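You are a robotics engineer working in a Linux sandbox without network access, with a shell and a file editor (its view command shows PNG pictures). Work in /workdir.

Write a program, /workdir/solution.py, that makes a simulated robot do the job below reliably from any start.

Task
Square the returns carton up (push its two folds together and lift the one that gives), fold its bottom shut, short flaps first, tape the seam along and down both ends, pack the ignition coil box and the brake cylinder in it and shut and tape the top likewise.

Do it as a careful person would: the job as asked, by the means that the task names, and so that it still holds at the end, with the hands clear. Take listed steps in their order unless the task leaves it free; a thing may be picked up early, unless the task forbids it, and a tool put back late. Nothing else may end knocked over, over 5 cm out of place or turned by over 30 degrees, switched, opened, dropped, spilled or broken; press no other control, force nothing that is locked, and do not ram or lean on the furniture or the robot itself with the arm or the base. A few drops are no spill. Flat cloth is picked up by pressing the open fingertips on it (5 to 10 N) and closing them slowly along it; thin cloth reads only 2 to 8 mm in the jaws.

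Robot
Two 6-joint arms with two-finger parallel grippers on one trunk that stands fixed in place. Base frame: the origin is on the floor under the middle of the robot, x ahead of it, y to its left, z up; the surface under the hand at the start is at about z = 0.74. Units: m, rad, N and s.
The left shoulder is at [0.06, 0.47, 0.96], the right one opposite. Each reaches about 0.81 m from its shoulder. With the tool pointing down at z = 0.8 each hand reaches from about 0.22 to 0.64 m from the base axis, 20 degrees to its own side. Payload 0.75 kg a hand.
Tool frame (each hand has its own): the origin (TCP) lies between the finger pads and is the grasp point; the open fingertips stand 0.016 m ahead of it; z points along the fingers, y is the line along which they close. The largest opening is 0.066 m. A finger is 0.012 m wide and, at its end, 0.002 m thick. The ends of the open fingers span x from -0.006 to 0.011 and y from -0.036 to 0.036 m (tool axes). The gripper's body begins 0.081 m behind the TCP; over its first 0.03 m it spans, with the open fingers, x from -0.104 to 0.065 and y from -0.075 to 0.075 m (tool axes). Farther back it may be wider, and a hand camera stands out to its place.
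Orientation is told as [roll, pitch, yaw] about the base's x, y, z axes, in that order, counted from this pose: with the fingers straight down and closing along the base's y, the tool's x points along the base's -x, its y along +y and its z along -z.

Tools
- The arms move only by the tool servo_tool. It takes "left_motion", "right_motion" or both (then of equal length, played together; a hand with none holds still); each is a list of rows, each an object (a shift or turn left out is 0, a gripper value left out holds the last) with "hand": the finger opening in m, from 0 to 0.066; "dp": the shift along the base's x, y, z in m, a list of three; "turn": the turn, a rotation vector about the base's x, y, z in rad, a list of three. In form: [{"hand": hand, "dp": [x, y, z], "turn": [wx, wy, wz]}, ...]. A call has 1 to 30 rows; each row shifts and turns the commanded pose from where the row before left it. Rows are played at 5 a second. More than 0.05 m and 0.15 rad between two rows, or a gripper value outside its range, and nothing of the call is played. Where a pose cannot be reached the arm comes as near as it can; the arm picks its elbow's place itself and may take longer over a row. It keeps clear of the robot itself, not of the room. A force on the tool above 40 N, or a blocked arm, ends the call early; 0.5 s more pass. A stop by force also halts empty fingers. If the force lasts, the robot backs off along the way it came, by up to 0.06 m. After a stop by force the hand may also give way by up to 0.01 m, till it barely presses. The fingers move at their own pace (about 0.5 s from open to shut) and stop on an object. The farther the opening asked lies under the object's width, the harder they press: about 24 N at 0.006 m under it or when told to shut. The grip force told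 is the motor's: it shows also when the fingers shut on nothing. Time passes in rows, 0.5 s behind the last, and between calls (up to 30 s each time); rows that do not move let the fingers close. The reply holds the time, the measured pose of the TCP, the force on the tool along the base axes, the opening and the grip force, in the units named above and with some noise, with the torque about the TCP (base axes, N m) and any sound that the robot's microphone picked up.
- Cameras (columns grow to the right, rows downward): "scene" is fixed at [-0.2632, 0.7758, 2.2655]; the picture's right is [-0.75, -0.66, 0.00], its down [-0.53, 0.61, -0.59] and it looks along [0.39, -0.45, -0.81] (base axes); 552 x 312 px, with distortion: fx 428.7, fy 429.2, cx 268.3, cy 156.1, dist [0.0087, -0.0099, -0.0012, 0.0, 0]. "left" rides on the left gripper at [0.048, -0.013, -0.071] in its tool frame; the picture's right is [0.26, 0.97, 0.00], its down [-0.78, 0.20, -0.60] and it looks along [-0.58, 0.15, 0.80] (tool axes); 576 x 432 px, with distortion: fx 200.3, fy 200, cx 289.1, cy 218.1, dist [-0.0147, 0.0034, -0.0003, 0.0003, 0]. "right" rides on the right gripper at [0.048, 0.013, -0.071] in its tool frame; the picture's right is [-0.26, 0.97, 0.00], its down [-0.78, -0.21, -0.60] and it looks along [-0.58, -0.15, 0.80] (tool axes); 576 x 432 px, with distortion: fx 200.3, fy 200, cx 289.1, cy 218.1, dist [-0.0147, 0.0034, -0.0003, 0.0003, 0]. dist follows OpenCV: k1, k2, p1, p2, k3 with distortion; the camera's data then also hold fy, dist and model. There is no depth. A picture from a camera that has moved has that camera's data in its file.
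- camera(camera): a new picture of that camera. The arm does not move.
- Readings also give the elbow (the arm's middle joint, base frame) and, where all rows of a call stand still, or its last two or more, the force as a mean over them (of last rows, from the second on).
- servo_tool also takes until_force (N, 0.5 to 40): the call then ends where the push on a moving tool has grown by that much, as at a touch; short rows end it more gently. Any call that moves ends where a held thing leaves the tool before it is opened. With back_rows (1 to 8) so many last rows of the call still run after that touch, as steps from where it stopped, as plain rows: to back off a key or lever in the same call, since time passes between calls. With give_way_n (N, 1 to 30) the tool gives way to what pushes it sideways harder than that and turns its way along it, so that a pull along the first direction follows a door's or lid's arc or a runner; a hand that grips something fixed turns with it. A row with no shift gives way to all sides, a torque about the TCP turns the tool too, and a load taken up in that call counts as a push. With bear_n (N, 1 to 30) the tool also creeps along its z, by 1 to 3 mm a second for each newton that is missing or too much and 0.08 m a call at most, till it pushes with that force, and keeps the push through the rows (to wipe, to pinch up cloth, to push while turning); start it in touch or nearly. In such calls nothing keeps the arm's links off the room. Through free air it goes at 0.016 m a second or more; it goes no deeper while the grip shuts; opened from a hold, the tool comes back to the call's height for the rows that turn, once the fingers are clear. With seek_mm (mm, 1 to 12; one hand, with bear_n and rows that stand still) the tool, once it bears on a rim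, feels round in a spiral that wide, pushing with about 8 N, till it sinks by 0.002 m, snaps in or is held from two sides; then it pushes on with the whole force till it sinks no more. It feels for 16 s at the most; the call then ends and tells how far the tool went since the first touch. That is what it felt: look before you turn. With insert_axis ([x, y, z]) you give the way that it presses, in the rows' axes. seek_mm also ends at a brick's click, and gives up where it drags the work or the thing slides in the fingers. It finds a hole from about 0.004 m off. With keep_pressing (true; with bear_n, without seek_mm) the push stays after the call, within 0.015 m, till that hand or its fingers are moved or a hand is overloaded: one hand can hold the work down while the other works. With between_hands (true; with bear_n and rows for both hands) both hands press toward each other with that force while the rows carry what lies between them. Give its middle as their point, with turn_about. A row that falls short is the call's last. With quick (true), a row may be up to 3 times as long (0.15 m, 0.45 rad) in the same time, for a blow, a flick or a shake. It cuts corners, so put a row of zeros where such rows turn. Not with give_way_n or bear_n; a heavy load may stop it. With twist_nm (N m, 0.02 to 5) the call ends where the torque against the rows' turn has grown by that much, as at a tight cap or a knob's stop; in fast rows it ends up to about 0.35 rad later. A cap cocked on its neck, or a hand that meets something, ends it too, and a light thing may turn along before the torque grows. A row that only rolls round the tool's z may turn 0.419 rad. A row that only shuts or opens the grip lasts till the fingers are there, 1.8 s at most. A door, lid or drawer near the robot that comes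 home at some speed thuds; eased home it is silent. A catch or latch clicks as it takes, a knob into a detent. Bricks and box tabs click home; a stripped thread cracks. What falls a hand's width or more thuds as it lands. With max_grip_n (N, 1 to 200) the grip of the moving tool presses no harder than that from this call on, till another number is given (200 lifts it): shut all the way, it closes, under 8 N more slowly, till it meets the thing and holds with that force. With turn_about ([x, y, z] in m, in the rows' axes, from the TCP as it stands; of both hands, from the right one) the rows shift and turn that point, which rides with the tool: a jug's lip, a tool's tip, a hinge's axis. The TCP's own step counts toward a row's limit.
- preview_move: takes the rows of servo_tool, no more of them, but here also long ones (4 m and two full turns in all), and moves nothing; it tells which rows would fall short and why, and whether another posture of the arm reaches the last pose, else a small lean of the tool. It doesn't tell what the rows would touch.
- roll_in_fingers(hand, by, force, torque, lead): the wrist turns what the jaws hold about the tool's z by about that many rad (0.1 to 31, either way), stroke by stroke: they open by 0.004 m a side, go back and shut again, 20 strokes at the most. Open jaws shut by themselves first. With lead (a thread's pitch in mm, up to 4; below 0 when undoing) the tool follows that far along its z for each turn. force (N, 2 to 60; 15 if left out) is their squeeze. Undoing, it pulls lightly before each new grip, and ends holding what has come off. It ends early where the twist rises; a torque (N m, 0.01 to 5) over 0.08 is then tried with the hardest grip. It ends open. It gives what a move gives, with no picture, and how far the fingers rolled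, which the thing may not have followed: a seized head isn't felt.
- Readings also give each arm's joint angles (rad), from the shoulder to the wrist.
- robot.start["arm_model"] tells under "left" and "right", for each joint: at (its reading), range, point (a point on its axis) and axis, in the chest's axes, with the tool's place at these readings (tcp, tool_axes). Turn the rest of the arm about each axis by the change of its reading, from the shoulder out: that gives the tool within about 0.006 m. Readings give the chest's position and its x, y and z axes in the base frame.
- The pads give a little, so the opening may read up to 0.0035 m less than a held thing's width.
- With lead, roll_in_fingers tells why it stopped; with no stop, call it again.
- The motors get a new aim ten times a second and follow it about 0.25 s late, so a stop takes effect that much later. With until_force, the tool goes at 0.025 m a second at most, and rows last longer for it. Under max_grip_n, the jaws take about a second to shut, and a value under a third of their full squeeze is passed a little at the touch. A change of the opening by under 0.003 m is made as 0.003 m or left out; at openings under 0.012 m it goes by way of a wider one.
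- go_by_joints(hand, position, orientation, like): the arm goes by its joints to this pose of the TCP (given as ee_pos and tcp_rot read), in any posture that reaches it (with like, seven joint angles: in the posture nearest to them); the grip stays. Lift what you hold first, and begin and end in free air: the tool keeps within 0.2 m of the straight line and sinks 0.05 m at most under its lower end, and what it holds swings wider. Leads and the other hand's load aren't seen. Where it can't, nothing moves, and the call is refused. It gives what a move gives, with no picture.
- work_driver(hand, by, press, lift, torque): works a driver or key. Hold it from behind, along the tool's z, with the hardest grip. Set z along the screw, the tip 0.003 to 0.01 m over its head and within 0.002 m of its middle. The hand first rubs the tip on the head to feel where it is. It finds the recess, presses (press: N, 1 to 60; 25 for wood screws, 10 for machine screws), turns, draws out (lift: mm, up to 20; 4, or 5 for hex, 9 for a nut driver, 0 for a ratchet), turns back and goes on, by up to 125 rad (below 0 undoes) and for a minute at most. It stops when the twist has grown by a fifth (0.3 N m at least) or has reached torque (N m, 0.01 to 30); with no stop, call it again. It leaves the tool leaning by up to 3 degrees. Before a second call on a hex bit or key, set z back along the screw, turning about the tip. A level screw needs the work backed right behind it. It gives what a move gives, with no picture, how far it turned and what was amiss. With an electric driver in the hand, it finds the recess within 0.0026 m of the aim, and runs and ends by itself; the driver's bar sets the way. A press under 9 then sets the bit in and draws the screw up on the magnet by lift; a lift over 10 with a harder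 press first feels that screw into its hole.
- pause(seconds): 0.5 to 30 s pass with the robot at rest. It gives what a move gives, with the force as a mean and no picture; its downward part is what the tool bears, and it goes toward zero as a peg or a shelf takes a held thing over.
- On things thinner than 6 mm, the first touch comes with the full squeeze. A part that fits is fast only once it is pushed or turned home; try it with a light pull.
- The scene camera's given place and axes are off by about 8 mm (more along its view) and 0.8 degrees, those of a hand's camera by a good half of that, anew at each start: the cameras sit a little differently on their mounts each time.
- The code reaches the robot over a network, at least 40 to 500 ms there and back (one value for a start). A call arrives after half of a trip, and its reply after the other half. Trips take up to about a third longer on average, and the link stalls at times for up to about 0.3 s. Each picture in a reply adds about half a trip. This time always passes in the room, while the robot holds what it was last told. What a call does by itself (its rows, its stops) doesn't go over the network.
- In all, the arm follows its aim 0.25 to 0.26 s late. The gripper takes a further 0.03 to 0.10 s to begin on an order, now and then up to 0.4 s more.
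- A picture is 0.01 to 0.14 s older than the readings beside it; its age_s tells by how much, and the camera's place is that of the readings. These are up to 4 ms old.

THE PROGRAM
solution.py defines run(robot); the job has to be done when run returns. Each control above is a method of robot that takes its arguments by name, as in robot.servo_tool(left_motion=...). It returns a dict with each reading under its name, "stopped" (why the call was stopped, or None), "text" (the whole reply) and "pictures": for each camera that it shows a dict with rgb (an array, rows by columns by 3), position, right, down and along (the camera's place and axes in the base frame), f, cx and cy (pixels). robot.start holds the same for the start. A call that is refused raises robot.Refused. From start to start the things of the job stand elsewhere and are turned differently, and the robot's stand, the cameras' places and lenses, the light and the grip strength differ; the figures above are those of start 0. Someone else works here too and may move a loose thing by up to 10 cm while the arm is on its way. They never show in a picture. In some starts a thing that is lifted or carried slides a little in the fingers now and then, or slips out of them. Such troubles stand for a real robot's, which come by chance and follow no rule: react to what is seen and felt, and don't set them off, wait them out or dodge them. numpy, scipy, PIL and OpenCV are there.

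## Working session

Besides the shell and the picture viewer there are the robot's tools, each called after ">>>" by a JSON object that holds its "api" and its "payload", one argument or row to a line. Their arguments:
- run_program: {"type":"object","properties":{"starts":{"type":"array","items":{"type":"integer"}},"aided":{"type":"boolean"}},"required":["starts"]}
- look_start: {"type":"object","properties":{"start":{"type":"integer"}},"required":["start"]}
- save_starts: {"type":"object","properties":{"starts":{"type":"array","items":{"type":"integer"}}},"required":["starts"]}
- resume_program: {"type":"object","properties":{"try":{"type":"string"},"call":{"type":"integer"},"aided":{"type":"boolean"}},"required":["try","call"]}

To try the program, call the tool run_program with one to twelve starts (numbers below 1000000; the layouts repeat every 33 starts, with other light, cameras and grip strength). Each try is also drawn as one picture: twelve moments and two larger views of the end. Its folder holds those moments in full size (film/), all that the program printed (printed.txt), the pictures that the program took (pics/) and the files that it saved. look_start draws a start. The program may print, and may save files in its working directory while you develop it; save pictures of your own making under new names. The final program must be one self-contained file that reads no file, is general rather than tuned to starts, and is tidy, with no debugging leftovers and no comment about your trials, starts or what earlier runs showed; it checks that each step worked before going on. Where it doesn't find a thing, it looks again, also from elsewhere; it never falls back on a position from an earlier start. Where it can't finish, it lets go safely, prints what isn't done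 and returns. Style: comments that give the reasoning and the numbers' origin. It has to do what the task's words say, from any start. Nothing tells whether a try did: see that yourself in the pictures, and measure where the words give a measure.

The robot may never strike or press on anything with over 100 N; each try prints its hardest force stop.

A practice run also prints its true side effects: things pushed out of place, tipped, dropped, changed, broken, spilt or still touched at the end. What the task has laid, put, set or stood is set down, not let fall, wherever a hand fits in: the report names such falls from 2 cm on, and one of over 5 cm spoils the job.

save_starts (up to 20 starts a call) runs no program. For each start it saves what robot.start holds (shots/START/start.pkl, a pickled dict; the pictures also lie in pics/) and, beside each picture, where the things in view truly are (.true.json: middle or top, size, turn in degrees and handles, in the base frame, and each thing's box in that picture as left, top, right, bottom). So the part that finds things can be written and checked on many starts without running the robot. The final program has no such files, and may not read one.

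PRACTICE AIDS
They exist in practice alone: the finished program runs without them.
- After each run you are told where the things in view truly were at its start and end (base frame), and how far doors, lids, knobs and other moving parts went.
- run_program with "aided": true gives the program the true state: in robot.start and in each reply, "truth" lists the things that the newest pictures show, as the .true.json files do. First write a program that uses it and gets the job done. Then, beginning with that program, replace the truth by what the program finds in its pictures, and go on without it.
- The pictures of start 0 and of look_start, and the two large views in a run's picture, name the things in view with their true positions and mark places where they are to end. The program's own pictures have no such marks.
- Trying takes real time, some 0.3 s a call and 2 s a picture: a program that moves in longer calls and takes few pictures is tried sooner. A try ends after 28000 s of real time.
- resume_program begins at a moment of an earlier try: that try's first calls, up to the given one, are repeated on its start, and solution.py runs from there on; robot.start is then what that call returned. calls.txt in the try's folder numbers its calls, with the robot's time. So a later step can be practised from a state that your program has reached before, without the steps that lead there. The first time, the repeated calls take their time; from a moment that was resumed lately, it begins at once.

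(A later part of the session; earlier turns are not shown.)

```bash
cd /workdir; cat src/p1_arm.py src/p9_job.py
```

```text
import contextlib
import copy
import functools
import itertools
import math
import re

import cv2
import numpy as np
from scipy.ndimage import map_coordinates
from scipy.optimize import minimize
from scipy.spatial.transform import Rotation

# ---------------------------------------------------------------------------------------------- geometry

rad, norm = np.radians, np.linalg.norm


def V(*values):
    return np.array(values, float)


X, Y, Z = np.eye(3)
DOWN = np.diag([-1., 1, -1])  # the tool's axes at roll = pitch = yaw = 0


def unit(v):
    return v / norm(v)


def turn(w):
    return cv2.Rodrigues(np.array(w, float))[0]


def turn_between(A, B):
    return Rotation.from_matrix(B @ A.T).as_rotvec()


def about(axis, degrees):
    return turn(axis * rad(degrees))


def heading(azimuth, elevation):
    """The unit vector with these angles in degrees: azimuth from x toward y, elevation upward."""
    a, e = rad(azimuth), rad(elevation)
    return V(math.cos(a) * math.cos(e), math.sin(a) * math.cos(e), math.sin(e))


def frame(z, x):
    """Axes with this z, and with an x as near to the given one as can be."""
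    z = unit(z)
    x = unit(x - z * (x @ z))
    return np.column_stack([x, np.cross(z, x), z])


def between(a, b, share):
    """A pose is a pair (place, axes)."""
    return a[0] + (b[0] - a[0]) * share, turn(turn_between(a[1], b[1]) * share) @ a[1]


def shifted(pose, shift):
    return pose[0] + shift, pose[1]


def backed(pose, distance):
    return shifted(pose, -distance * pose[1][:, 2])


def chain(a, b):
    return a[0] + a[1] @ b[0], a[1] @ b[1]


def inverse(pose):
    return -pose[1].T @ pose[0], pose[1].T


def steps_needed(a, b, shift, angle):
    return int(max(norm(b[0] - a[0]) / shift, norm(turn_between(a[1], b[1])) / angle)) + 1


def stack(rows):
    return tuple(np.array(column) for column in zip(*rows))


def block(low, high):
    return (V(*low) + high) / 2, np.eye(3), (V(*high) - low) / 2


def corners(box):
    return box[0] + (V(*itertools.product((-1, 1), repeat=3)) * box[2]) @ box[1].T


def box_distance(points, boxes):
    """From each point to each box. Boxes are (middles, axes, half sizes)."""
    middle, axes, half = boxes
    out = abs(np.einsum('nbi,bij->nbj', points[:, None] - middle, axes)) - half
    return norm(np.maximum(out, 0), axis=2) + np.minimum(out.max(2), 0)


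class Trouble(Exception):
    """A step did not work; the text says what is not done."""


# ---------------------------------------------------------------------------------------------- one arm

LEFT, RIGHT = 'left', 'right'
SIDE = {LEFT: 1, RIGHT: -1}
TIP, OPEN = .016, .066
# Link lengths and joint ranges as in robot.start['arm_model']. The third of the seven readings never moves.
UPPER, UPPER_BEND, FORE, HAND = math.hypot(.3, .05955), math.atan2(.05955, .3), .3, .1999
Q_MIN, Q_MAX = V(-3.054, -1.815, .035, -3.054, -1.832, -3.054), V(3.054, 1.221, 3.106, 3.054, 2.199, 3.054)


class Arm:
    """Kinematics. 'Told' poses are what the motors say; true ones include the errors found by calibrate()."""

    # How large the errors may be: joint zeros, shoulder shift and tilt, camera shift and turn on its mount.
    SPREAD = V(.012, .012, .012, .04, .02, .05, *[.004] * 3, *[.005] * 3, *[.005] * 3, *[.007] * 3)

    STIFFNESS = V(140, 280, 280, 110, 130, 50)  # N m a rad, from the forces read at known lags

    def __init__(self, hand):
        self.side = SIDE[hand]
        self.shoulder = V(.06, .47 * self.side, .96)
        self.error = np.zeros(18)

    def links(self, q):
        """The told TCP, tool axes, elbow and wrist."""
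        m = -self.side
        base = turn(Z * m * q[0])
        elbow = self.shoulder + base @ V(math.sin(q[1] + UPPER_BEND), 0, math.cos(q[1] + UPPER_BEND)) * UPPER
        fore = base @ turn(Y * (q[1] + q[2]))
        wrist = elbow + fore[:, 2] * FORE
        R = fore @ turn(Z * m * q[3]) @ turn(Y * q[4]) @ turn(Z * m * q[5])
        return wrist + R[:, 2] * HAND, R, elbow, wrist

    def told(self, q):
        return self.links(q)[:2]

    def true(self, q, error=None):
        e = self.error if error is None else error
        p, R = self.told(q + e[:6])
        tilt = turn(e[9:12])
        return self.shoulder + e[6:9] + tilt @ (p - self.shoulder), tilt @ R

    def camera(self, q, mount, error=None):
        e = self.error if error is None else error
        p, R = self.true(q, e)
        return p + R @ (mount[0] + e[12:15]), R @ turn(e[15:18]) @ mount[1]

    def joints(self, pose):
        """The readings that put the tool truly at this pose, or None. The wrist always stays bent the way it
        starts, as the servo cannot pass through a straight wrist."""
        m, back = -self.side, turn(-self.error[9:12])
        R = back @ pose[1]
        w = back @ (pose[0] - self.shoulder - self.error[6:9]) - R[:, 2] * HAND
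        d = norm(w)
        if not .1 < d < UPPER + FORE - .002:
            return None
        swing, slope = math.atan2(w[1], w[0]), math.atan2(math.hypot(w[0], w[1]), w[2])
        upper = slope - math.acos((UPPER ** 2 + d ** 2 - FORE ** 2) / (2 * UPPER * d))
        fore = slope + math.acos((FORE ** 2 + d ** 2 - UPPER ** 2) / (2 * FORE * d))
        W = (turn(Z * swing) @ turn(Y * fore)).T @ R
        q = V(m * swing, upper - UPPER_BEND, fore - upper + UPPER_BEND, m * math.atan2(W[1, 2], W[0, 2]),
              math.acos(np.clip(W[2, 2], -1, 1)), m * math.atan2(W[2, 1], -W[2, 0])) - self.error[:6]
        return q if (q > Q_MIN + .02).all() and (q < Q_MAX - .02).all() and q[2] > .4 and q[4] > .08 else None

    def spare(self, pose):
        """By how much the pose is within reach; a joint's 0.1 rad count as 0.01 m."""
        q = self.joints(pose)
        if q is None:
            return -1
        return min(UPPER + FORE - norm(self.links(q + self.error[:6])[3] - self.shoulder), *np.r_[q - Q_MIN, Q_MAX - q, q[4]] / 10)

    def give(self, q):
        """How far each joint sags below its command and how far friction lets it trail (rad). Both grow with
        the weight's lever; the factors are a fit of readings against commands in free air."""
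        p, _, elbow, wrist = self.links(q)
        outward = heading(np.degrees(-self.side * q[0]), 0)
        e, w, t = ((point - self.shoulder) @ outward for point in (elbow, wrist, p))
        lever = .8 * e + 1.2 * w + .4 * t
        sag = V(0, .0223 * lever, .0168 * (w - e + .4 * (t - e)), 0, .0075 * (t - w), 0)
        return sag, V(.0028, .003 + .0127 * abs(lever), .0071, .0023, .0033, 0)

    def yielding(self, q, force, point):
        """How far the joints' springs bend when the tool pushes with this force at this point of its own."""
        def place(q):
            p, R = self.told(q)
            return p + R @ point
        return (np.array([place(q + 1e-4 * d) for d in np.eye(6)]) - place(q)) @ force / 1e-4 / self.STIFFNESS

    def balls(self, q, width):
        """Balls (middles, radii) that fill the gripper and the forearm."""
        p, R = self.true(q)
        _, _, elbow, wrist = self.links(q + self.error[:6])
        rows = [(0, s * (width / 2 + y), z, r) for s in (1, -1)
                for y, z, r in ((0, .010, .006), (.003, -.004, .011), (.007, -.024, .018), (.01, -.055, .027))]
        rows += [(0, y, -.096, .022) for y in (-.056, -.02, .02, .056)] + [(0, 0, z, .04) for z in (-.13, -.17, -.21)]
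        rows += [(-.045, 0, -.122, .034), (-.075, 0, -.122, .034), (.048, -.013 * self.side, -.09, .022)]
        rows = np.array(rows)
        fore = np.linspace(wrist, elbow, 7)[1:]
        return np.vstack([p + rows[:, :3] @ R.T, fore]), np.r_[rows[:, 3], [.045] * 6]


# ---------------------------------------------------------------------------------------------- both arms

class Hands:
    """Moves the tools along true poses. The servo takes steps from its last command, so that command is kept
    here (sent), beside the pose that is wanted (aim). The joints are springs: the lag of the tool behind its
    aim tells how hard it presses, about 1.2 N a mm downward and 0.6 N a mm sideways."""

    def __init__(self, robot):
        self.robot, self.reply = robot, robot.start
        self.arm = {h: Arm(h) for h in SIDE}
        self.q, self.lead, self.sent, self.aim, self.push, self.heard = {}, {}, {}, {}, {}, ''
        self.holding = set()  # the hands that are meant to have something between their fingers
        self.nose = {h: Z * TIP for h in SIDE}  # the point that pushes, in the tool's axes
        self.burden = {h: (0 * Z, 0 * Z) for h in SIDE}  # the force that bears a held thing, and its middle
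        for h in SIDE:
            self.take_over(h)

    def joints(self, h):
        return np.delete(self.reply[h + '_joint angles'], 2)

    def pose(self, h):
        return self.arm[h].true(self.joints(h))

    def width(self, h):
        return self.reply[h + '_width']

    def lag(self, h):
        return self.pose(h)[0] - self.aim[h][0]

    def take_over(self, h, stopped=False):
        """Goes on from where the arm is. A stop sets the command there too; else it lies above by the sag."""
        arm, q = self.arm[h], self.joints(h)
        self.q[h], self.aim[h], self.lead[h], self.push[h] = q, self.pose(h), np.zeros(6), np.zeros(3)
        self.sent[h] = arm.told(q if stopped else q - arm.give(q)[0])

    def call(self, tool, **arguments):
        reply = getattr(self.robot, tool)(**arguments)
        if tool != 'camera':  # a picture comes without readings
            self.reply, self.heard = reply, self.heard + reply['text']
        return reply

    def commands(self, h, path, push):
        """For each pose the command that gets the tool there against sag and friction, while its push goes
        evenly over into the given one."""
        arm, q, lead, out = self.arm[h], self.q[h], self.lead[h], []
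        for pose, force in zip(path, np.linspace(self.push[h], push, len(path) + 1)[1:]):
            new = arm.joints(pose)
            if new is None or abs(new - q).max() > 1.2:
                raise Trouble(f'the {h} hand cannot reach {np.round(pose[0], 2)}')
            sag, friction = arm.give(new)
            q, lead = new, np.clip(lead + 6 * (new - q), -friction, friction)
            bend = sum(arm.yielding(q, *load) for load in ((force, self.nose[h]), self.burden[h]) if load[0].any())
            out.append((arm.told(q + lead - sag + bend), q, lead, pose, force))
        return out

    def send(self, commands, grip, options):
        """Sends the commands as rows within the servo's limits. The servo also stops where it thinks that a held
        thing has left the fingers; if they only brushed something, both hands take up their commands again."""
        rows, before = [dict(self.sent)], dict(self.sent)
        for i in range(len(next(iter(commands.values())))):
            last = rows[-1]
            n = max(steps_needed(last[h], commands[h][i], .048, .145) for h in commands)
            rows += [{h: between(last[h], commands[h][i], (k + 1) / n) for h in commands} for k in range(n)]
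        for first in range(1, len(rows), 30):
            motions = {h + '_motion': [] for h in commands}
            for row, h in itertools.product(rows[first:first + 30], commands):
                motions[h + '_motion'].append({'dp': (row[h][0] - self.sent[h][0]).tolist(),
                                               'turn': turn_between(self.sent[h][1], row[h][1]).tolist()})
                self.sent[h] = row[h]
            for h in grip if first == 1 else ():
                motions[h + '_motion'][0]['hand'] = float(grip[h])
            reply = self.call('servo_tool', **motions, **options)
            if reply['stopped'] or 'as far as the arm can' in reply['text']:
                kept = dict(self.aim), dict(self.push)
                for h in SIDE if reply['stopped'] else commands:
                    self.take_over(h, bool(reply['stopped']))
                left = re.search(r'row (\d+) \((\w+) hand\): the held thing left', reply['stopped'] or '')
                if not left or left[2] in self.holding:
                    raise Trouble(f"a move was cut short ({reply['stopped'] or 'out of reach'})")
                self.aim, self.push = kept
                rest = rows[min(first + int(left[1]) - 1, len(rows) - 1):]
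                return self.send({h: [row.get(h, before[h]) for row in rest] for h in SIDE}, {}, options)

    def play(self, paths, grip=None, push=None, free=False, **options):
        """Plays the hands' paths in step. free says that they end touching nothing, so that what lag is left
        can be taken out of the next command."""
        count = max(map(len, paths.values()))
        push = {h: np.zeros(3) if free else self.push[h] for h in paths} | (push or {})
        plans = {h: self.commands(h, path + path[-1:] * (count - len(path)), push[h]) for h, path in paths.items()}
        self.send({h: [entry[0] for entry in plan] for h, plan in plans.items()}, grip or {}, options)
        for h, plan in plans.items():
            _, self.q[h], self.lead[h], self.aim[h], self.push[h] = plan[-1]
        for h in paths if free else ():
            off = turn_between(self.aim[h][1], self.pose(h)[1])
            self.sent[h] = self.sent[h][0] + .7 * self.lag(h), turn(.7 * off) @ self.sent[h][1]

    def through(self, ways, step=.03, **options):
        """Straight lines through each hand's poses, at most step a row."""
        paths = {h: [self.aim[h]] for h in ways}
        for i in range(max(map(len, ways.values()))):
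            ends = {h: (paths[h][-1], way[min(i, len(way) - 1)]) for h, way in ways.items()}
            n = max(steps_needed(a, b, step, min(.12, 8 * step)) for a, b in ends.values())
            for h, (a, b) in ends.items():
                paths[h] += [between(a, b, (k + 1) / n) for k in range(n)]
        self.play({h: path[1:] for h, path in paths.items()}, **options)

    def to(self, poses, step=.03, **options):
        self.through({h: [pose] for h, pose in poses.items()}, step, **options)

    def by(self, shifts, step=.03, **options):
        self.to({h: shifted(self.aim[h], shift) for h, shift in shifts.items()}, step, **options)

    def hold(self, hands, rows=2, **options):
        self.play({h: [self.aim[h]] * rows for h in hands}, **options)

    def grip(self, widths, rows=3, **options):
        self.hold(widths, rows, grip=widths, **options)

    def press(self, push, rows=4):
        self.hold(push, rows, push=push)

    def touch(self, hands, direction=-Z, reach=.015):
        """Goes on in short steps till each tool stays behind, and makes that place its aim."""
        free = {h: self.lag(h) @ direction for h in hands}
        for _ in range(round(reach / .0025)):
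            self.by({h: .0025 * direction for h in free})
            for h in [h for h in free if self.lag(h) @ direction < free[h] - .003]:
                self.aim[h] = shifted(self.aim[h], direction * (self.lag(h) @ direction))
                self.q[h] = self.arm[h].joints(self.aim[h])
                del free[h]
            if not free:
                return
        raise Trouble('a hand met nothing where it should have touched')

    def settle(self, hands, within=.001):
        """Takes out what lag friction has left in free air."""
        for _ in range(4):
            if max(norm(self.lag(h)) for h in hands) > within:
                self.hold(hands, 1, free=True)

    def sweep(self, h, start, end):
        """Joint angles evenly from start to end, close enough for one row each."""
        n = 1 + int(abs(end - start).max() / .13)
        while True:
            qs = np.linspace(start, end, n + 1)
            poses = [self.arm[h].told(q) for q in qs]
            if all(steps_needed(a, b, .04, .135) == 1 for a, b in zip(poses, poses[1:])):
                return list(qs[1:])
            n += 1 + n // 5


# ---------------------------------------------------------------------------------------------- the job

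class Job(Parts):
    """Each step looks at its work and either finds it done (True) or does the next thing to it."""

    def persist(self, step, *arguments, tries=5):
        why = 'it does not come out right'
        for _ in range(tries):
            try:
                if step(*arguments):
                    return
            except Trouble as trouble:
                why = trouble
                LOG('!! TROUBLE', step.__name__, trouble)
                self.retreat()
        raise Trouble(why)

    def get_bearings(self, leans):
        self.find_flat_carton(next(leans))
        self.survey(self.calibrate())
        return True

    def middle_spot(self):
        """Where both arms reach all of the standing carton alike."""
        return V(max(.335, self.table.near_edge() + .1), 0, 0)

    def clear_table(self, part):
        """Gets the part out of the way of the flat carton and of the left hand, which takes the carton low down."""
        self.see_thing(LEFT, part, [PARTS_AREA])
        flats = [(*carton.pose(), V(.16, .235, .1)) for carton in (self.carton, Carton(*self.flat_spot()))]
        lane = block((0, -1, 0), (self.middle_spot()[0] + .115, .35, 1))
        if box_distance(outline_points(part.box()), stack([lane, flats[1]])).min() > -.008:
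            return True
        self.move_aside(part, stack([lane, *flats]))

    def square_up(self, heights):
        fold = self.see_carton(*(self.carton.but(fold=angle) for angle in (2, 25, 48, 70, 88, 105))).state[4]
        if fold > 80:
            return True
        if fold > 12:
            return self.overfold()
        self.carton.state[4], spot = 2, self.flat_spot()
        if self.stands_at(spot, .018):
            self.open_flat(next(heights))
        else:
            self.drag_flat(spot)

    def stand_up(self, shut):
        """Stands the carton with an open end up. The bottom's flaps are those that faced the robot at the start."""
        spot = self.carton.state[[0, 1, 3]]
        c = self.see_carton(self.carton, *(Carton(*spot, standing, 90, *ends) for standing in (True, False)
                                           for ends in {(shut, 0), (0, shut)}))
        if c.standing and c.state[9:].max() < 45:
            return True
        self.carry(self.middle_spot(), -180 if c.standing else 90)

    def long_flaps(self, *angles):
        c = self.see_carton(self.carton, *(self.carton.but(long=angle) for angle in angles))
        return c.state[[9 + FAR, 9 + NEAR]]

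    def crease_flaps(self):
        """Long flaps that stay upright have jammed on the short ones, which are then folded anew."""
        angles = self.long_flaps(-27, 0, 25, 40, 54)
        if angles.min() > 46:
            return True
        if not self.stands_at(self.middle_spot(), .035):
            return self.carry(self.middle_spot())
        if angles.max() < 15:
            self.fold_short_flaps()
            if self.see_carton(self.carton, self.carton.but(short=0)).state[[9 + R_END, 9 + L_END]].min() < 75:
                return False
        self.fold_long_flaps()

    def spread_flaps(self):
        return self.long_flaps(0, -14, -27).max() < -16 or self.fold_long_flaps(-1)

    def pack(self, part, y, limit):
        """The parts lie crosswise near the middle, where the short flaps swing past them."""
        p, R = self.see_carton().pose()
        if self.see_packed(part):
            if abs((part.pose()[0] - p) @ R[:, 1]) + abs(part.pose()[1][:, 0] @ R[:, 1]) * part.bounds[2][0] < limit:
                return True
        else:
            self.see_thing(LEFT, part, [PARTS_AREA])
        plan = self.plan(part, [(0, V(*(p + R @ V(x, y, 0))[:2], self.carton.state[3])) for x in (-.013, .013)])
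        if plan:
            self.move_part(part, *plan)
        elif self.in_carton(part.spot):
            return True
        else:
            self.move_aside(part, stack([(p, R, V(.17, .17, .2))]))

    def place_for_taping(self):
        now, spot = self.see_carton().state[[0, 1, 3]], self.taping_spot()
        return self.stands_at(spot, .03) and self.reach_to_spare(now) > self.reach_to_spare(spot) / 2 or self.carry(spot)

    def lay_strip(self):
        if RIGHT not in self.holding:
            self.take_gun()
            self.tilt_gun()
        self.see_grasp()
        if self.grasp[0] < PIVOT - 5:
            self.tilt = min(self.tilt + PIVOT - self.grasp[0], 90)
            return self.tilt_gun()
        if self.long_flaps(54, 90).min() < 80:
            return self.tack()
        self.tape_seam()
        return True

    def return_gun(self):
        if RIGHT not in self.holding:
            self.see_gun()
            if self.gun.roll == 0 and norm((self.gun.spot - self.gun_place) * V(1, 1, .002)) < .04:
                return True
            self.take_gun()
            self.tilt_gun()
        self.park(LEFT)
        self.put_gun_back()

    def seal(self):
        """Shuts and tapes the end that is up."""
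        if self.carton.state[9:].min() > 80 and self.long_flaps(54, 90).min() > 80:
            if not self.tape_gaps():
                return True
        else:
            self.persist(self.crease_flaps, tries=6)
        self.persist(self.place_for_taping)
        self.persist(self.lay_strip, tries=7)
        self.persist(self.return_gun)

    def steps(self):
        """What is to be done, the step that does it, its arguments, and how often it may look and act."""
        return [('finding the things', self.get_bearings, [itertools.cycle((0, -15, 15))], 3),
                ('making room beside the carton', self.clear_table, [self.coil], 7),
                ('making room beside the carton', self.clear_table, [self.brake], 7),
                ('squaring the carton', self.square_up, [itertools.cycle((.0084, .0074, .0094))], 12),
                ('standing it bottom up', self.stand_up, [0], 4),
                ('shutting and taping the bottom', self.seal, [], 4),
                ('turning it upright', self.stand_up, [90], 5),
                ('spreading the top flaps', self.spread_flaps, [], 4),
                ('packing the brake cylinder', self.pack, [self.brake, -.043, .056], 8),
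                ('packing the ignition coil box', self.pack, [self.coil, .014, .023], 8),
                ('shutting and taping the top', self.seal, [], 4)]

    def work(self, first=0):
        steps = self.steps()
        for i, (name, step, arguments, tries) in list(enumerate(steps))[first:]:
            self.stage(i, name)
            try:
                self.persist(step, *arguments, tries=tries)
            except Trouble as trouble:
                print(f'Stopped, since {trouble}. Not done:', ', '.join(dict.fromkeys(entry[0] for entry in steps[i:])))
                break
        self.stage(len(steps), 'end')
        with contextlib.suppress(Trouble):
            if RIGHT in self.holding:
                self.put_gun_back()
            self.park(*SIDE)
```

```bash
cd /workdir; cat src/p4_place.py src/p5_tube.py
```

```text
# ---------------------------------------------------------------------------------------------- moving and looking

TABLE_TOP = block((-1, -2, 0), (2, 2, TABLE))
PLATFORM = block((-.4, -.56, .78), (.185, .56, .85))  # the robot's own deck overhangs the table
POSTS = [block((0, y - .06, .85), (.12, y + .06, 1)) for y in (.47, -.47)]  # the arms' feet
PARK = {h: (V(.35, .42 * side, 1.09), DOWN) for h, side in SIDE.items()}

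# Middles and spans (x, y, yaw) of the table beside the carton, within the arms' reach.
PARTS_AREA, GUN_AREA = (V(.52, .25, 0), (.28, .23, 90)), (V(.48, -.66, 0), (.23, .2, 60))


class Workplace(Hands):
    """Knows what stands around, finds clear ways through it, and takes pictures."""

    def __init__(self, robot):
        super().__init__(robot)
        self.carton, self.table, self.gun_place, self.casts = None, None, None, {}
        self.gun = Thing('tape gun', .029, GUN)
        self.coil, self.brake = Thing('ignition coil box', 0, COIL_BOX), Thing('brake cylinder', 0, BRAKE_CYLINDER)
        self.load = {h: np.zeros((0, 4)) for h in SIDE}  # balls that fill what a hand holds, in the tool's axes
        # Boxes by name. Till it is seen, the leaflet is taken to stand as near as leaves room for the flat carton.
        self.things = {'leaflet': leaflet_box((.45, -.15, 0), .4)}

    def room(self, carton=True):
        boxes = [TABLE_TOP, PLATFORM, *POSTS, *self.things.values()]
        return stack(boxes + (list(zip(*self.carton.boards())) if carton and self.carton else []))

    def balls(self, h, q, width=None):
        middles, radii = self.arm[h].balls(q, self.width(h) if width is None else width)
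        p, R = self.arm[h].true(q)
        return np.vstack([middles, p + self.load[h][:, :3] @ R.T]), np.r_[radii, self.load[h][:, 3]]

    def gap(self, h, q, width, room):
        middles, radii = self.arm[h].balls(q, width)
        return (box_distance(middles, room).min(1) - radii).min()

    def clearance(self, h, width=None, carton=True):
        """A function that tells how far the arm at joint angles q is from the room and from the other arm."""
        other = LEFT if h == RIGHT else RIGHT
        room, (others, sizes) = self.room(carton), self.balls(other, self.joints(other))

        def gap(q):
            middles, radii = self.balls(h, q, width)
            apart = (norm(middles[:, None] - others, axis=2) - sizes).min(1) - .01
            return (np.minimum(box_distance(middles, room).min(1), apart) - radii).min()
        return gap

    def travel(self, h, pose, width=None, margin=.025):
        """Goes to the pose by the joints, by way of up to two raised poses if the direct way is not clear."""
        arm, gap = self.arm[h], self.clearance(h, None if width is None else max(width, self.width(h)))
        start, goal = self.q[h], arm.joints(pose)
        if goal is None:
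            raise Trouble(f'the {h} hand cannot reach {np.round(pose[0], 2)}')
        ends = [(arm.true(q)[0], gap(q)) for q in (start, goal)]

        def clear(a, b):  # near an end the way may be as tight as the end itself
            return all(gap(q) > min(margin, *(g - .003 + .2 * norm(arm.true(q)[0] - p) for p, g in ends))
                       for q in self.sweep(h, a, b))

        def raised(pose):
            poses = [shifted(backed(pose, back), Z * up + Y * SIDE[h] * out)
                     for back, up, out in itertools.product((0, .06), (0, .06, .13, .22), (0, .12))]
            return [q for q in map(arm.joints, poses[1:] + [PARK[h]]) if q is not None and gap(q) > margin]

        ways = [[start, goal]]
        if not clear(start, goal):
            firsts = [start] + [q for q in raised(self.aim[h]) if clear(start, q)]
            lasts = [goal] + [q for q in raised(pose) if clear(q, goal)]
            park = arm.joints(PARK[h])
            ways = [[start, a, *c, b, goal] for a in firsts for b in lasts for c in ([], [park])]
            ways.sort(key=lambda way: norm(np.diff(way, axis=0) * V(2, 2, 2, 1, 1, .5), axis=1).sum())
        for way in ways:
            if all(clear(a, b) for a, b in zip(way[1:-2], way[2:-1])):
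                path = [q for a, b in zip(way, way[1:]) if a is not b for q in self.sweep(h, a, b)]
                return self.play({h: [arm.true(q) for q in path + [goal]]},
                                 grip=None if width is None else {h: width}, free=True)
        raise Trouble(f'no clear way for the {h} hand to {np.round(pose[0], 2)}')

    def park(self, *hands):
        for h in hands:
            if norm(self.aim[h][0] - PARK[h][0]) > .01:
                self.travel(h, PARK[h], 0)

    def let_go(self, h):
        self.holding.discard(h)
        self.load[h], self.nose[h], self.burden[h] = np.zeros((0, 4)), Z * TIP, (0 * Z, 0 * Z)

    def retreat(self):
        """After a mishap: takes the pushes off and draws the hands back and up, as far as they can go."""
        for h in SIDE:
            if self.width(h) < .01:
                self.let_go(h)
            with contextlib.suppress(Trouble):
                self.to({h: self.pose(h)}, .01, push={h: 0 * Z})
        for h in SIDE:
            for back, up in ((0, .12), (0, .06)) if h in self.holding else ((.03, .1), (.07, .04), (.04, 0)):
                with contextlib.suppress(Trouble):
                    self.to({h: shifted(backed(self.aim[h], back), Z * up)}, .015, free=True)
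                    break
        for h in [h for h in SIDE if h not in self.holding]:
            with contextlib.suppress(Trouble):
                self.park(h)

    def hiding(self, camera, loads=True):
        """Boxes that hold the parts of the robot that the camera may see."""
        boxes = [PLATFORM, *POSTS]
        for h, arm in self.arm.items():
            q, (p, R), spare = self.joints(h), self.pose(h), .001 if h == camera else .008
            parts = [((0, s * (self.width(h) / 2 + half[1] - .003), z), half) for s in (1, -1) for z, half in (
                (.008, (.011, .005, .01)), (-.01, (.017, .009, .01)), (-.03, (.025, .013, .011)), (-.06, (.03, .016, .02)))]
            parts += [(ball[:3], [.85 * ball[3]] * 3) for ball in self.load[h] if loads]
            if h != camera:
                parts += [((0, 0, -.096), (.024, .077, .017)), ((-.02, 0, -.15), (.085, .035, .075))]
                _, _, elbow, wrist = arm.links(q)
                boxes += [((a + b) / 2, frame(b - a, V(.1, .2, 1)), V(.05, .05, norm(b - a) / 2 + .04))
                          for a, b in ((elbow, wrist), (arm.shoulder, elbow))]
            boxes += [(p + R @ V(*middle), R, V(*half) + spare) for middle, half in parts]
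        return boxes

    def picture(self, camera):
        view = View(self.call('camera', camera=camera)['pictures'][camera], self.casts.get(camera))
        view.hidden, self.casts[camera] = self.hiding(camera), view.cast
        if camera in SIDE:
            view.hand, view.q = camera, self.joints(camera)
            p, R = self.arm[camera].told(view.q)
            view.mount = R.T @ (view.pose[0] - p), R.T @ view.pose[1]
            view.pose = self.arm[camera].camera(view.q, view.mount)
        return view

    def viewpoints(self, h, target, distances, elevations, azimuths=range(0, 360, 30)):
        """Joint angles, clear of everything, that put the target in the half of the picture that the fingers
        leave free: that is 12 degrees off the tool's axis, seen from the camera."""
        gap, out = self.clearance(h, 0), []
        for distance, elevation, azimuth, roll in itertools.product(distances, elevations, azimuths, range(0, 360, 40)):
            R = frame(-heading(azimuth, elevation), heading(azimuth + 90, 0)) @ about(Z, roll) @ about(Y, 12)
            q = self.arm[h].joints((target + distance * heading(azimuth, elevation) - R @ V(.048, 0, -.071), R))
            if q is not None and q[4] > .3 and .6 < q[2] < 2.6 and q[1] > -.8 and abs(q[5]) < 2.7 and abs(q[3]) < 1.8 and gap(q) > .04:
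                out.append(q)
        return out

    def look(self, h, target, azimuth, elevation, distance):
        """A picture from about this direction."""
        choice = self.viewpoints(h, target, (distance, distance + .08), (elevation - 10, elevation, elevation + 12),
                                 azimuth + V(-50, -25, 0, 25, 50))
        choice = choice or self.viewpoints(h, target, (distance, distance + .15), (35, 50, 65))
        wish = target + distance * heading(azimuth, elevation)

        def cost(q):
            p, R = self.arm[h].true(q)
            return 10 * norm(p + R @ V(.048, 0, -.071) - wish) + .3 * norm(q - self.q[h]) + abs(R[2, 1])

        for q in sorted(choice, key=cost)[:4]:
            with contextlib.suppress(Trouble):
                self.travel(h, self.arm[h].true(q), 0)
                return self.picture(h)
        raise Trouble(f'the {h} hand cannot look at {np.round(target, 2)}')

    def locate(self, thing, views, near, span, **options):
        return thing.locate(views, near, span, self.table, list(self.things.values()), **options)

    def find(self, h, thing, near, span, distance, **options):
        """Two pictures from above, and more from other sides while those do not show the thing."""
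        self.things.pop(thing.name, None)
        views, toward = [], np.degrees(math.atan2(*(self.arm[h].shoulder[:2] - near[:2])[::-1]))
        for azimuths in ((-45, 45), (-100, 100)):
            views += [self.look(h, on_table(*near)[0], toward + azimuth, 62, distance) for azimuth in azimuths]
            quality = self.locate(thing, views, near, span, **options)
            LOG('  find', thing.name, thing.spot, round(quality, 2))
            if quality > .5:
                self.things[thing.name] = thing.box()
                return True
        thing.spot = None
        return False

    def see_thing(self, h, thing, areas, **options):
        """Measures it from near by: where it was last seen, else wherever it shows in one of the areas."""
        for area in [None, *areas]:
            if area:
                self.find(h, thing, *area, .42, **options)
            if thing.spot is not None and self.find(h, thing, thing.spot, (.1, .1, 30), .26, **options):
                return
        raise Trouble(f'the {thing.name} is not found')

    def still_there(self, h, thing):
        """A last look from just above it, as someone may have moved it meanwhile."""
        others = [box for name, box in self.things.items() if name != thing.name]
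        view = self.picture(h)
        gains = Match([view], thing.colours, 2, others).covered(placed(thing.pose(), thing.solids))
        quality = gains.sum() / (abs(gains).sum() + 50)
        LOG('  still there', thing.name, round(quality, 2), round(abs(gains).sum()))
        if quality < .3 and abs(gains).sum() > 100:
            raise Trouble(f'the {thing.name} has been moved')

    def find_flat_carton(self, lean):
        """Looks from above in three ways, with the arms out of the fixed camera's way."""
        self.park(*SIDE)
        views = [self.picture('scene'), self.picture(LEFT)]
        for place, pitch in ((V(.3, -.17, 1.13), 0), (V(.33, -.2, 1.13), -22)):
            self.travel(RIGHT, (place, about(X, lean) @ about(Y, pitch) @ DOWN))
            views.append(self.picture(RIGHT))
        self.carton = Carton(.38, -.2, 0)
        self.carton.search(Match(views, [cardboard], 4), (.2, .25, 40))

    def calibrate(self):
        """Finds each arm's errors from ten pictures of the flat carton, taken in postures as unlike as can be.
        That brings the hands from 2 to 6 degrees off to within about 2 mm. Gives the pictures."""
        views = []
        for h in (RIGHT, LEFT):
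            choice = np.array(self.viewpoints(h, self.carton.pose()[0], (.27, .35, .46), (48, 62, 78)))
            choice, weights = choice[[self.arm[h].true(q)[0][2] > .9 for q in choice]], V(1.5, 1.5, 1.5, 1.5, 1.5, .7)
            chosen = [choice[norm(choice - self.q[h], axis=1).argmin()]]
            while len(chosen) < 10:
                chosen.append(choice[norm((choice[:, None] - chosen) * weights, axis=2).min(1).argmax()])
            while chosen:
                q = chosen.pop(int(np.argmin(norm(chosen - self.q[h], axis=1))))
                self.travel(h, self.arm[h].true(q))
                views.append(self.picture(h))
            self.park(h)

        def scene(x):
            state, errors = self.carton.state.copy(), dict(zip(SIDE, x[3:].reshape(2, -1)))
            state[[0, 1, 3]] = x[:3]
            return self.carton.boards(state), [self.arm[v.hand].camera(v.q, v.mount, errors[v.hand]) for v in views]

        x, _, hits = track(views, scene, np.r_[self.carton.state[[0, 1, 3]], np.zeros(36)],
                           np.r_[.03, .03, 6, Arm.SPREAD, Arm.SPREAD], (36, 28, 20, 14, 8, 5, 3, 3))
        LOG('calib', [(int(h.sum()), len(h)) for h in hits], x[:3], *np.round(x[3:].reshape(2, -1) * 1000).astype(int))
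        if sum(h.sum() < .5 * len(h) for h in hits) > 1:
            raise Trouble('the flat carton is not found')
        self.carton.state[[0, 1, 3]] = x[:3]
        for h, error in zip(SIDE, x[3:].reshape(2, -1)):
            self.arm[h].error = error
            self.aim[h] = self.arm[h].true(self.q[h])
        for view in views:
            view.pose = self.arm[view.hand].camera(view.q, view.mount)
        return views

    def survey(self, views):
        """Maps the table, and finds the leaflet and where things lie that the hands must keep clear of."""
        views = views + [self.look(h, V(x, y, TABLE), azimuth, 58, .42) for h, x, y, azimuth in (
            (LEFT, .35, .25, 110), (LEFT, .5, .3, 200), (LEFT, .65, .2, 160), (RIGHT, .55, -.35, 215),
            (RIGHT, .45, -.65, 90), (RIGHT, .6, -.65, 170))]
        self.table = TableMap(views)
        self.things['leaflet'] = leaflet_box(self.table.leaflet())
        for h, thing, area in ((RIGHT, self.gun, GUN_AREA), (LEFT, self.coil, PARTS_AREA), (LEFT, self.brake, PARTS_AREA)):
            quality = self.locate(thing, views, *area)
            LOG('  survey', thing.name, thing.spot, round(quality, 2))
            if quality < .5 and not self.find(h, thing, *area, .42):
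                raise Trouble(f'the {thing.name} is not found')
            self.things[thing.name] = thing.box()
        self.park(*SIDE)


# ---------------------------------------------------------------------------------------------- the carton's tube

def tip_at(origin, point, R):
    """The tool's pose with the end of its fingers at this point and these axes, both told in a thing's frame."""
    p, F = origin
    return backed((p + F @ point, F @ R), TIP)


def end_holds(middle, yaw, turned=0, lean=0, out=0., up=Z):
    """Both hands' poses on the carton's end walls. Their cameras point away from 'up', which turns with it."""
    origin = middle, about(Z, yaw) @ about(Y, turned)
    return {h: tip_at(origin, .022 * up + Y * side * (LONG / 2 + BOARD + out), about(X, side * lean) @ frame(-Y * side, -up))
            for h, side in SIDE.items()}


class Tube(Workplace):

    def see_carton(self, *options):
        """Keeps the option that best fits two pictures, or more from elsewhere if it does not fit well."""
        hands = [h for h in SIDE if h not in self.holding]
        target, views = self.carton.pose()[0] + Z * .04, []
        for turned, elevation, distance, span in ((50, 46, .34, (.05, .05, 0)), (95, 38, .36, (.1, .1, 20)),
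                                                  (15, 65, .45, (.2, .2, 60))):
            ways = [(h, 180 - turned * SIDE[h]) for h in hands] + [(LEFT, 125 - turned)] * (len(hands) == 1)
            views += [self.look(h, target, azimuth, elevation, distance) for h, azimuth in ways]
            match, tried = Match(views, [cardboard], 4), copy.deepcopy(options or [self.carton])
            best = tried[np.argmax([option.search(match, span) for option in tried])]
            share, count = best.fit(views, V(.01, .01, .002 * best.standing, 3, 4, *[2] * 4, *[6 if best.standing else 2] * 4))
            LOG('  see_carton', round(share, 2), count)
            if share > .6 and count > 40:
                self.carton = best
                self.model()
                self.park(*hands)
                return best
        raise Trouble('the carton is not found')

    def stands_at(self, spot, within):
        """A degree of yaw counts as 2 mm."""
        return norm((self.carton.state[[0, 1, 3]] - spot) * V(1, 1, .002)) < within

    def flat_spot(self):
        """Where to square the carton: 0.345 m ahead lets its flaps rise clear of the deck, and 0.175 m to the
        right leaves the left side of the table to the parts. It is shifted where the leaflet or the gun is near."""
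        room = stack([PLATFORM, self.things['leaflet'], self.things[self.gun.name]])

        def score(spot):
            flat = Carton(*spot)
            gaps = [box_distance(outline_points((*flat.pose(), V(.136, .205, .004))), room)[:, 1:].min()]
            for h, side in SIDE.items():
                q = self.arm[h].joints(tip_at(on_table(*spot), Y * side * .217, frame(heading(-90 * side, -50), -X)))
                gaps.append(-1 if q is None else self.gap(h, q, 0, room))
            return min(*gaps, .025) - norm((spot - V(.345, -.175, 0)) * V(.2, .05, .0003))

        return max(map(np.array, itertools.product((.33, .345), np.arange(-.235, -.05, .02), range(-20, 21, 5))), key=score)

    def drag_flat(self, goal):
        """Slides the flat carton with the open fingertips on its middle, or as near it as the deck allows. It
        slides on the table at 0.55 times the load; the fingers grip it better than that."""
        gap = self.clearance(RIGHT, OPEN, carton=False)
        for ahead, lean in ((0, -15), (0, 0), (.04, 0), (.08, 0), (-.04, -15), (-.08, -15)):
            start, end = (tip_at(on_table(*spot), V(ahead, 0, .014), about(Y, lean) @ DOWN)
                          for spot in (self.carton.state[[0, 1, 3]], goal))
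            if all(q is not None and gap(q) > .012 for q in map(self.arm[RIGHT].joints, (start, end, shifted(start, Z * .05)))):
                break
        else:
            raise Trouble('the flat carton cannot be reached')
        self.travel(RIGHT, shifted(start, Z * .05), OPEN)
        self.to({RIGHT: shifted(start, Z * .006)}, .008)
        self.touch([RIGHT], reach=.02)
        end[0][2] = self.aim[RIGHT][0][2]
        self.press({RIGHT: 5 * unit(end[0] - start[0]) - 10 * Z})
        self.to({RIGHT: end}, .01)
        self.press({RIGHT: -3 * Z})
        self.by({RIGHT: Z * .05}, .015, free=True)
        self.carton.state[[0, 1, 3]] = goal

    def folds(self):
        """A frame on the table at the lying carton's left fold, and where in it the right fold is at an angle."""
        p, R = self.carton.pose()
        origin = V(*p[:2], TABLE) + R @ Y * (LONG + SHORT * math.cos(rad(self.carton.state[4]))) / 2, R
        return origin, lambda angle: V(0, -LONG - SHORT * math.cos(rad(angle)), BOARD + SHORT * math.sin(rad(angle)))

    def set_fold(self, origin, angle):
        self.carton.state[:2] = (origin[0] - origin[1] @ Y * (LONG + SHORT * math.cos(rad(angle))) / 2)[:2]
        self.carton.state[4] = angle

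    def fingertips_down(self, origin, places):
        """Sets shut fingertips on the table just outside these places; gives their poses moved in to the places."""
        poses = {h: tip_at(origin, place, frame(heading(-90 * SIDE[h], -50), -X)) for h, place in places.items()}
        out = {h: SIDE[h] * origin[1][:, 1] for h in places}
        for h in places:
            self.travel(h, shifted(poses[h], .012 * out[h] + .04 * Z), 0)
        self.to({h: shifted(poses[h], .008 * out[h] + .006 * Z) for h in places}, .006)
        self.touch(places)
        return {h: (V(*poses[h][0][:2], self.aim[h][0][2]), poses[h][1]) for h in places}

    def open_flat(self, height=.0084, force=22):
        """Pushes the two folds together and lifts the right one, which gives. The push has a lever of only
        3.5 mm on the creases, so it must go into the lower board on the left and the upper one on the right."""
        origin, fold = self.folds()
        R = origin[1]
        poses = self.fingertips_down(origin, {LEFT: Y * .003, RIGHT: Y * (fold(2)[1] - .003)})

        def lifted(angle):
            return shifted(poses[RIGHT], Z * height + R @ (fold(angle) - fold(2)))

        self.to({LEFT: shifted(poses[LEFT], R @ V(0, .004, .001)), RIGHT: shifted(lifted(2), -.004 * R[:, 1])}, .003,
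                free=True)
        self.settle([RIGHT])
        for angle, push in ((2, 3), (2, 10), (3, force), (12, force), (25, .6 * force), (40, 6), (55, 4), (70, 3), (85, 3)):
            self.to({LEFT: poses[LEFT], RIGHT: lifted(angle)}, .006, push={h: -push * SIDE[h] * R[:, 1] for h in SIDE})
        self.hold([RIGHT], 20)
        self.through({RIGHT: [shifted(lifted(a), -.004 * Z) for a in (70, 55, 40, 28)]}, .008, push={RIGHT: 0 * Z})
        self.by({h: R @ V(0, .04 * SIDE[h], .01) for h in SIDE}, .01, free=True)
        self.by({h: Z * .08 for h in SIDE}, free=True)
        self.set_fold(origin, 25)

    def overfold(self):
        """The creases spring back by about 45 degrees, so the tube is folded on to its stop at 135. The open jaws
        straddle the right fold and press the tube on the table, since the left hand has to make way."""
        origin, fold = self.folds()
        R, start = origin[1], self.carton.state[4]

        def straddle(angle, back=0.):
            axes, half = frame(heading(90, -max(45, angle / 2)), -X), rad(max(angle, 90) / 2)
            depth = OPEN / 2 / math.tan(half) - BOARD / math.sin(half)
            return tip_at(origin, fold(angle) + (depth - back) * axes[:, 2], axes)

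        stop = self.fingertips_down(origin, {LEFT: Y * .005})[LEFT]
        self.to({LEFT: shifted(stop, Z * .001)}, .003)
        self.travel(RIGHT, straddle(start, .07), OPEN)
        self.to({RIGHT: straddle(start, .01)}, .01, free=True)
        self.through({RIGHT: [straddle(a, .005) for a in np.linspace(start, max(start, 75), 5)]}, .008, push={RIGHT: 3 * R[:, 1]})
        self.through({RIGHT: [straddle(a) for a in (85, 92)]}, .006, push={RIGHT: R[:, 1] - 8 * Z})
        self.by({LEFT: R @ V(0, .04, .04)}, .02, free=True)
        self.by({LEFT: R @ V(0, .1, .1)}, free=True)
        self.through({RIGHT: [straddle(a) for a in (105, 115, 125, 135)]}, .006, push={RIGHT: 2 * R[:, 1] - 10 * Z})
        self.hold([RIGHT], 25)
        self.through({RIGHT: [straddle(a) for a in (125, 115, 105, 97)]}, .006, push={RIGHT: -3 * Z})
        self.to({RIGHT: straddle(88, .01)}, .004, free=True)
        self.to({RIGHT: straddle(88, .08)}, .015, free=True)
        self.set_fold(origin, 88)

    def carry(self, spot, angle=0):
        """Takes the carton between both hands by its end walls, turns it by the angle about its long axis (at 90
        the side that faces the robot goes up) and stands it on the spot. The open fingertips of a hand lie 66 mm
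        apart on a wall, so friction turns the carton with them. Near the table the hands lean about that line,
        by less than the 15 degrees up to which the fingertips grip."""
        c = self.carton
        p, flip = c.pose()[0], abs(angle) == 180
        new = Carton(*spot, True, c.state[4], *c.state[5:].reshape(2, 4)[::-1 if angle else 1])
        goal, hands = new.pose()[0], functools.partial(end_holds, up=-Z if flip else Z)

        def squeeze(yaw):
            return {h: -9 * side * heading(yaw + 90, 0) for h, side in SIDE.items()}

        yaw, high = c.state[3], TABLE + .2 if angle else p[2] + .006
        lean = (20, -12) if flip else (12, 0) if angle else (12, 12)
        for h, pose in hands(p + Z * .01, yaw, 0, lean[0], .04).items():
            self.travel(h, pose, OPEN)
        self.to(hands(p - Z * .005, yaw, 0, lean[0], .008), .01, free=True)
        self.to(hands(p, yaw, 0, lean[0]), .002, push=squeeze(yaw))
        self.to(hands(V(*p[:2], high), yaw, 0, 0 if angle else 12), .012)
        for share in np.linspace(0, 1, 4)[1:]:
            now = yaw + share * (spot[2] - yaw)
            self.to(hands(V(*(p + share * (goal - p))[:2], high), now, share * angle, 0 if angle else 12), .015,
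                    push=squeeze(now))
        self.to(hands(goal + Z * (.015 if angle else .005), spot[2], angle, lean[1]), .01)
        self.to(hands(goal - Z * .004, spot[2], angle, lean[1]), .003)
        self.to(hands(goal, spot[2], angle, lean[1], .01), .003, free=True)
        self.to(hands(goal + Z * .02, spot[2], angle, lean[1], .05), .015, free=True)
        self.carton = new
```

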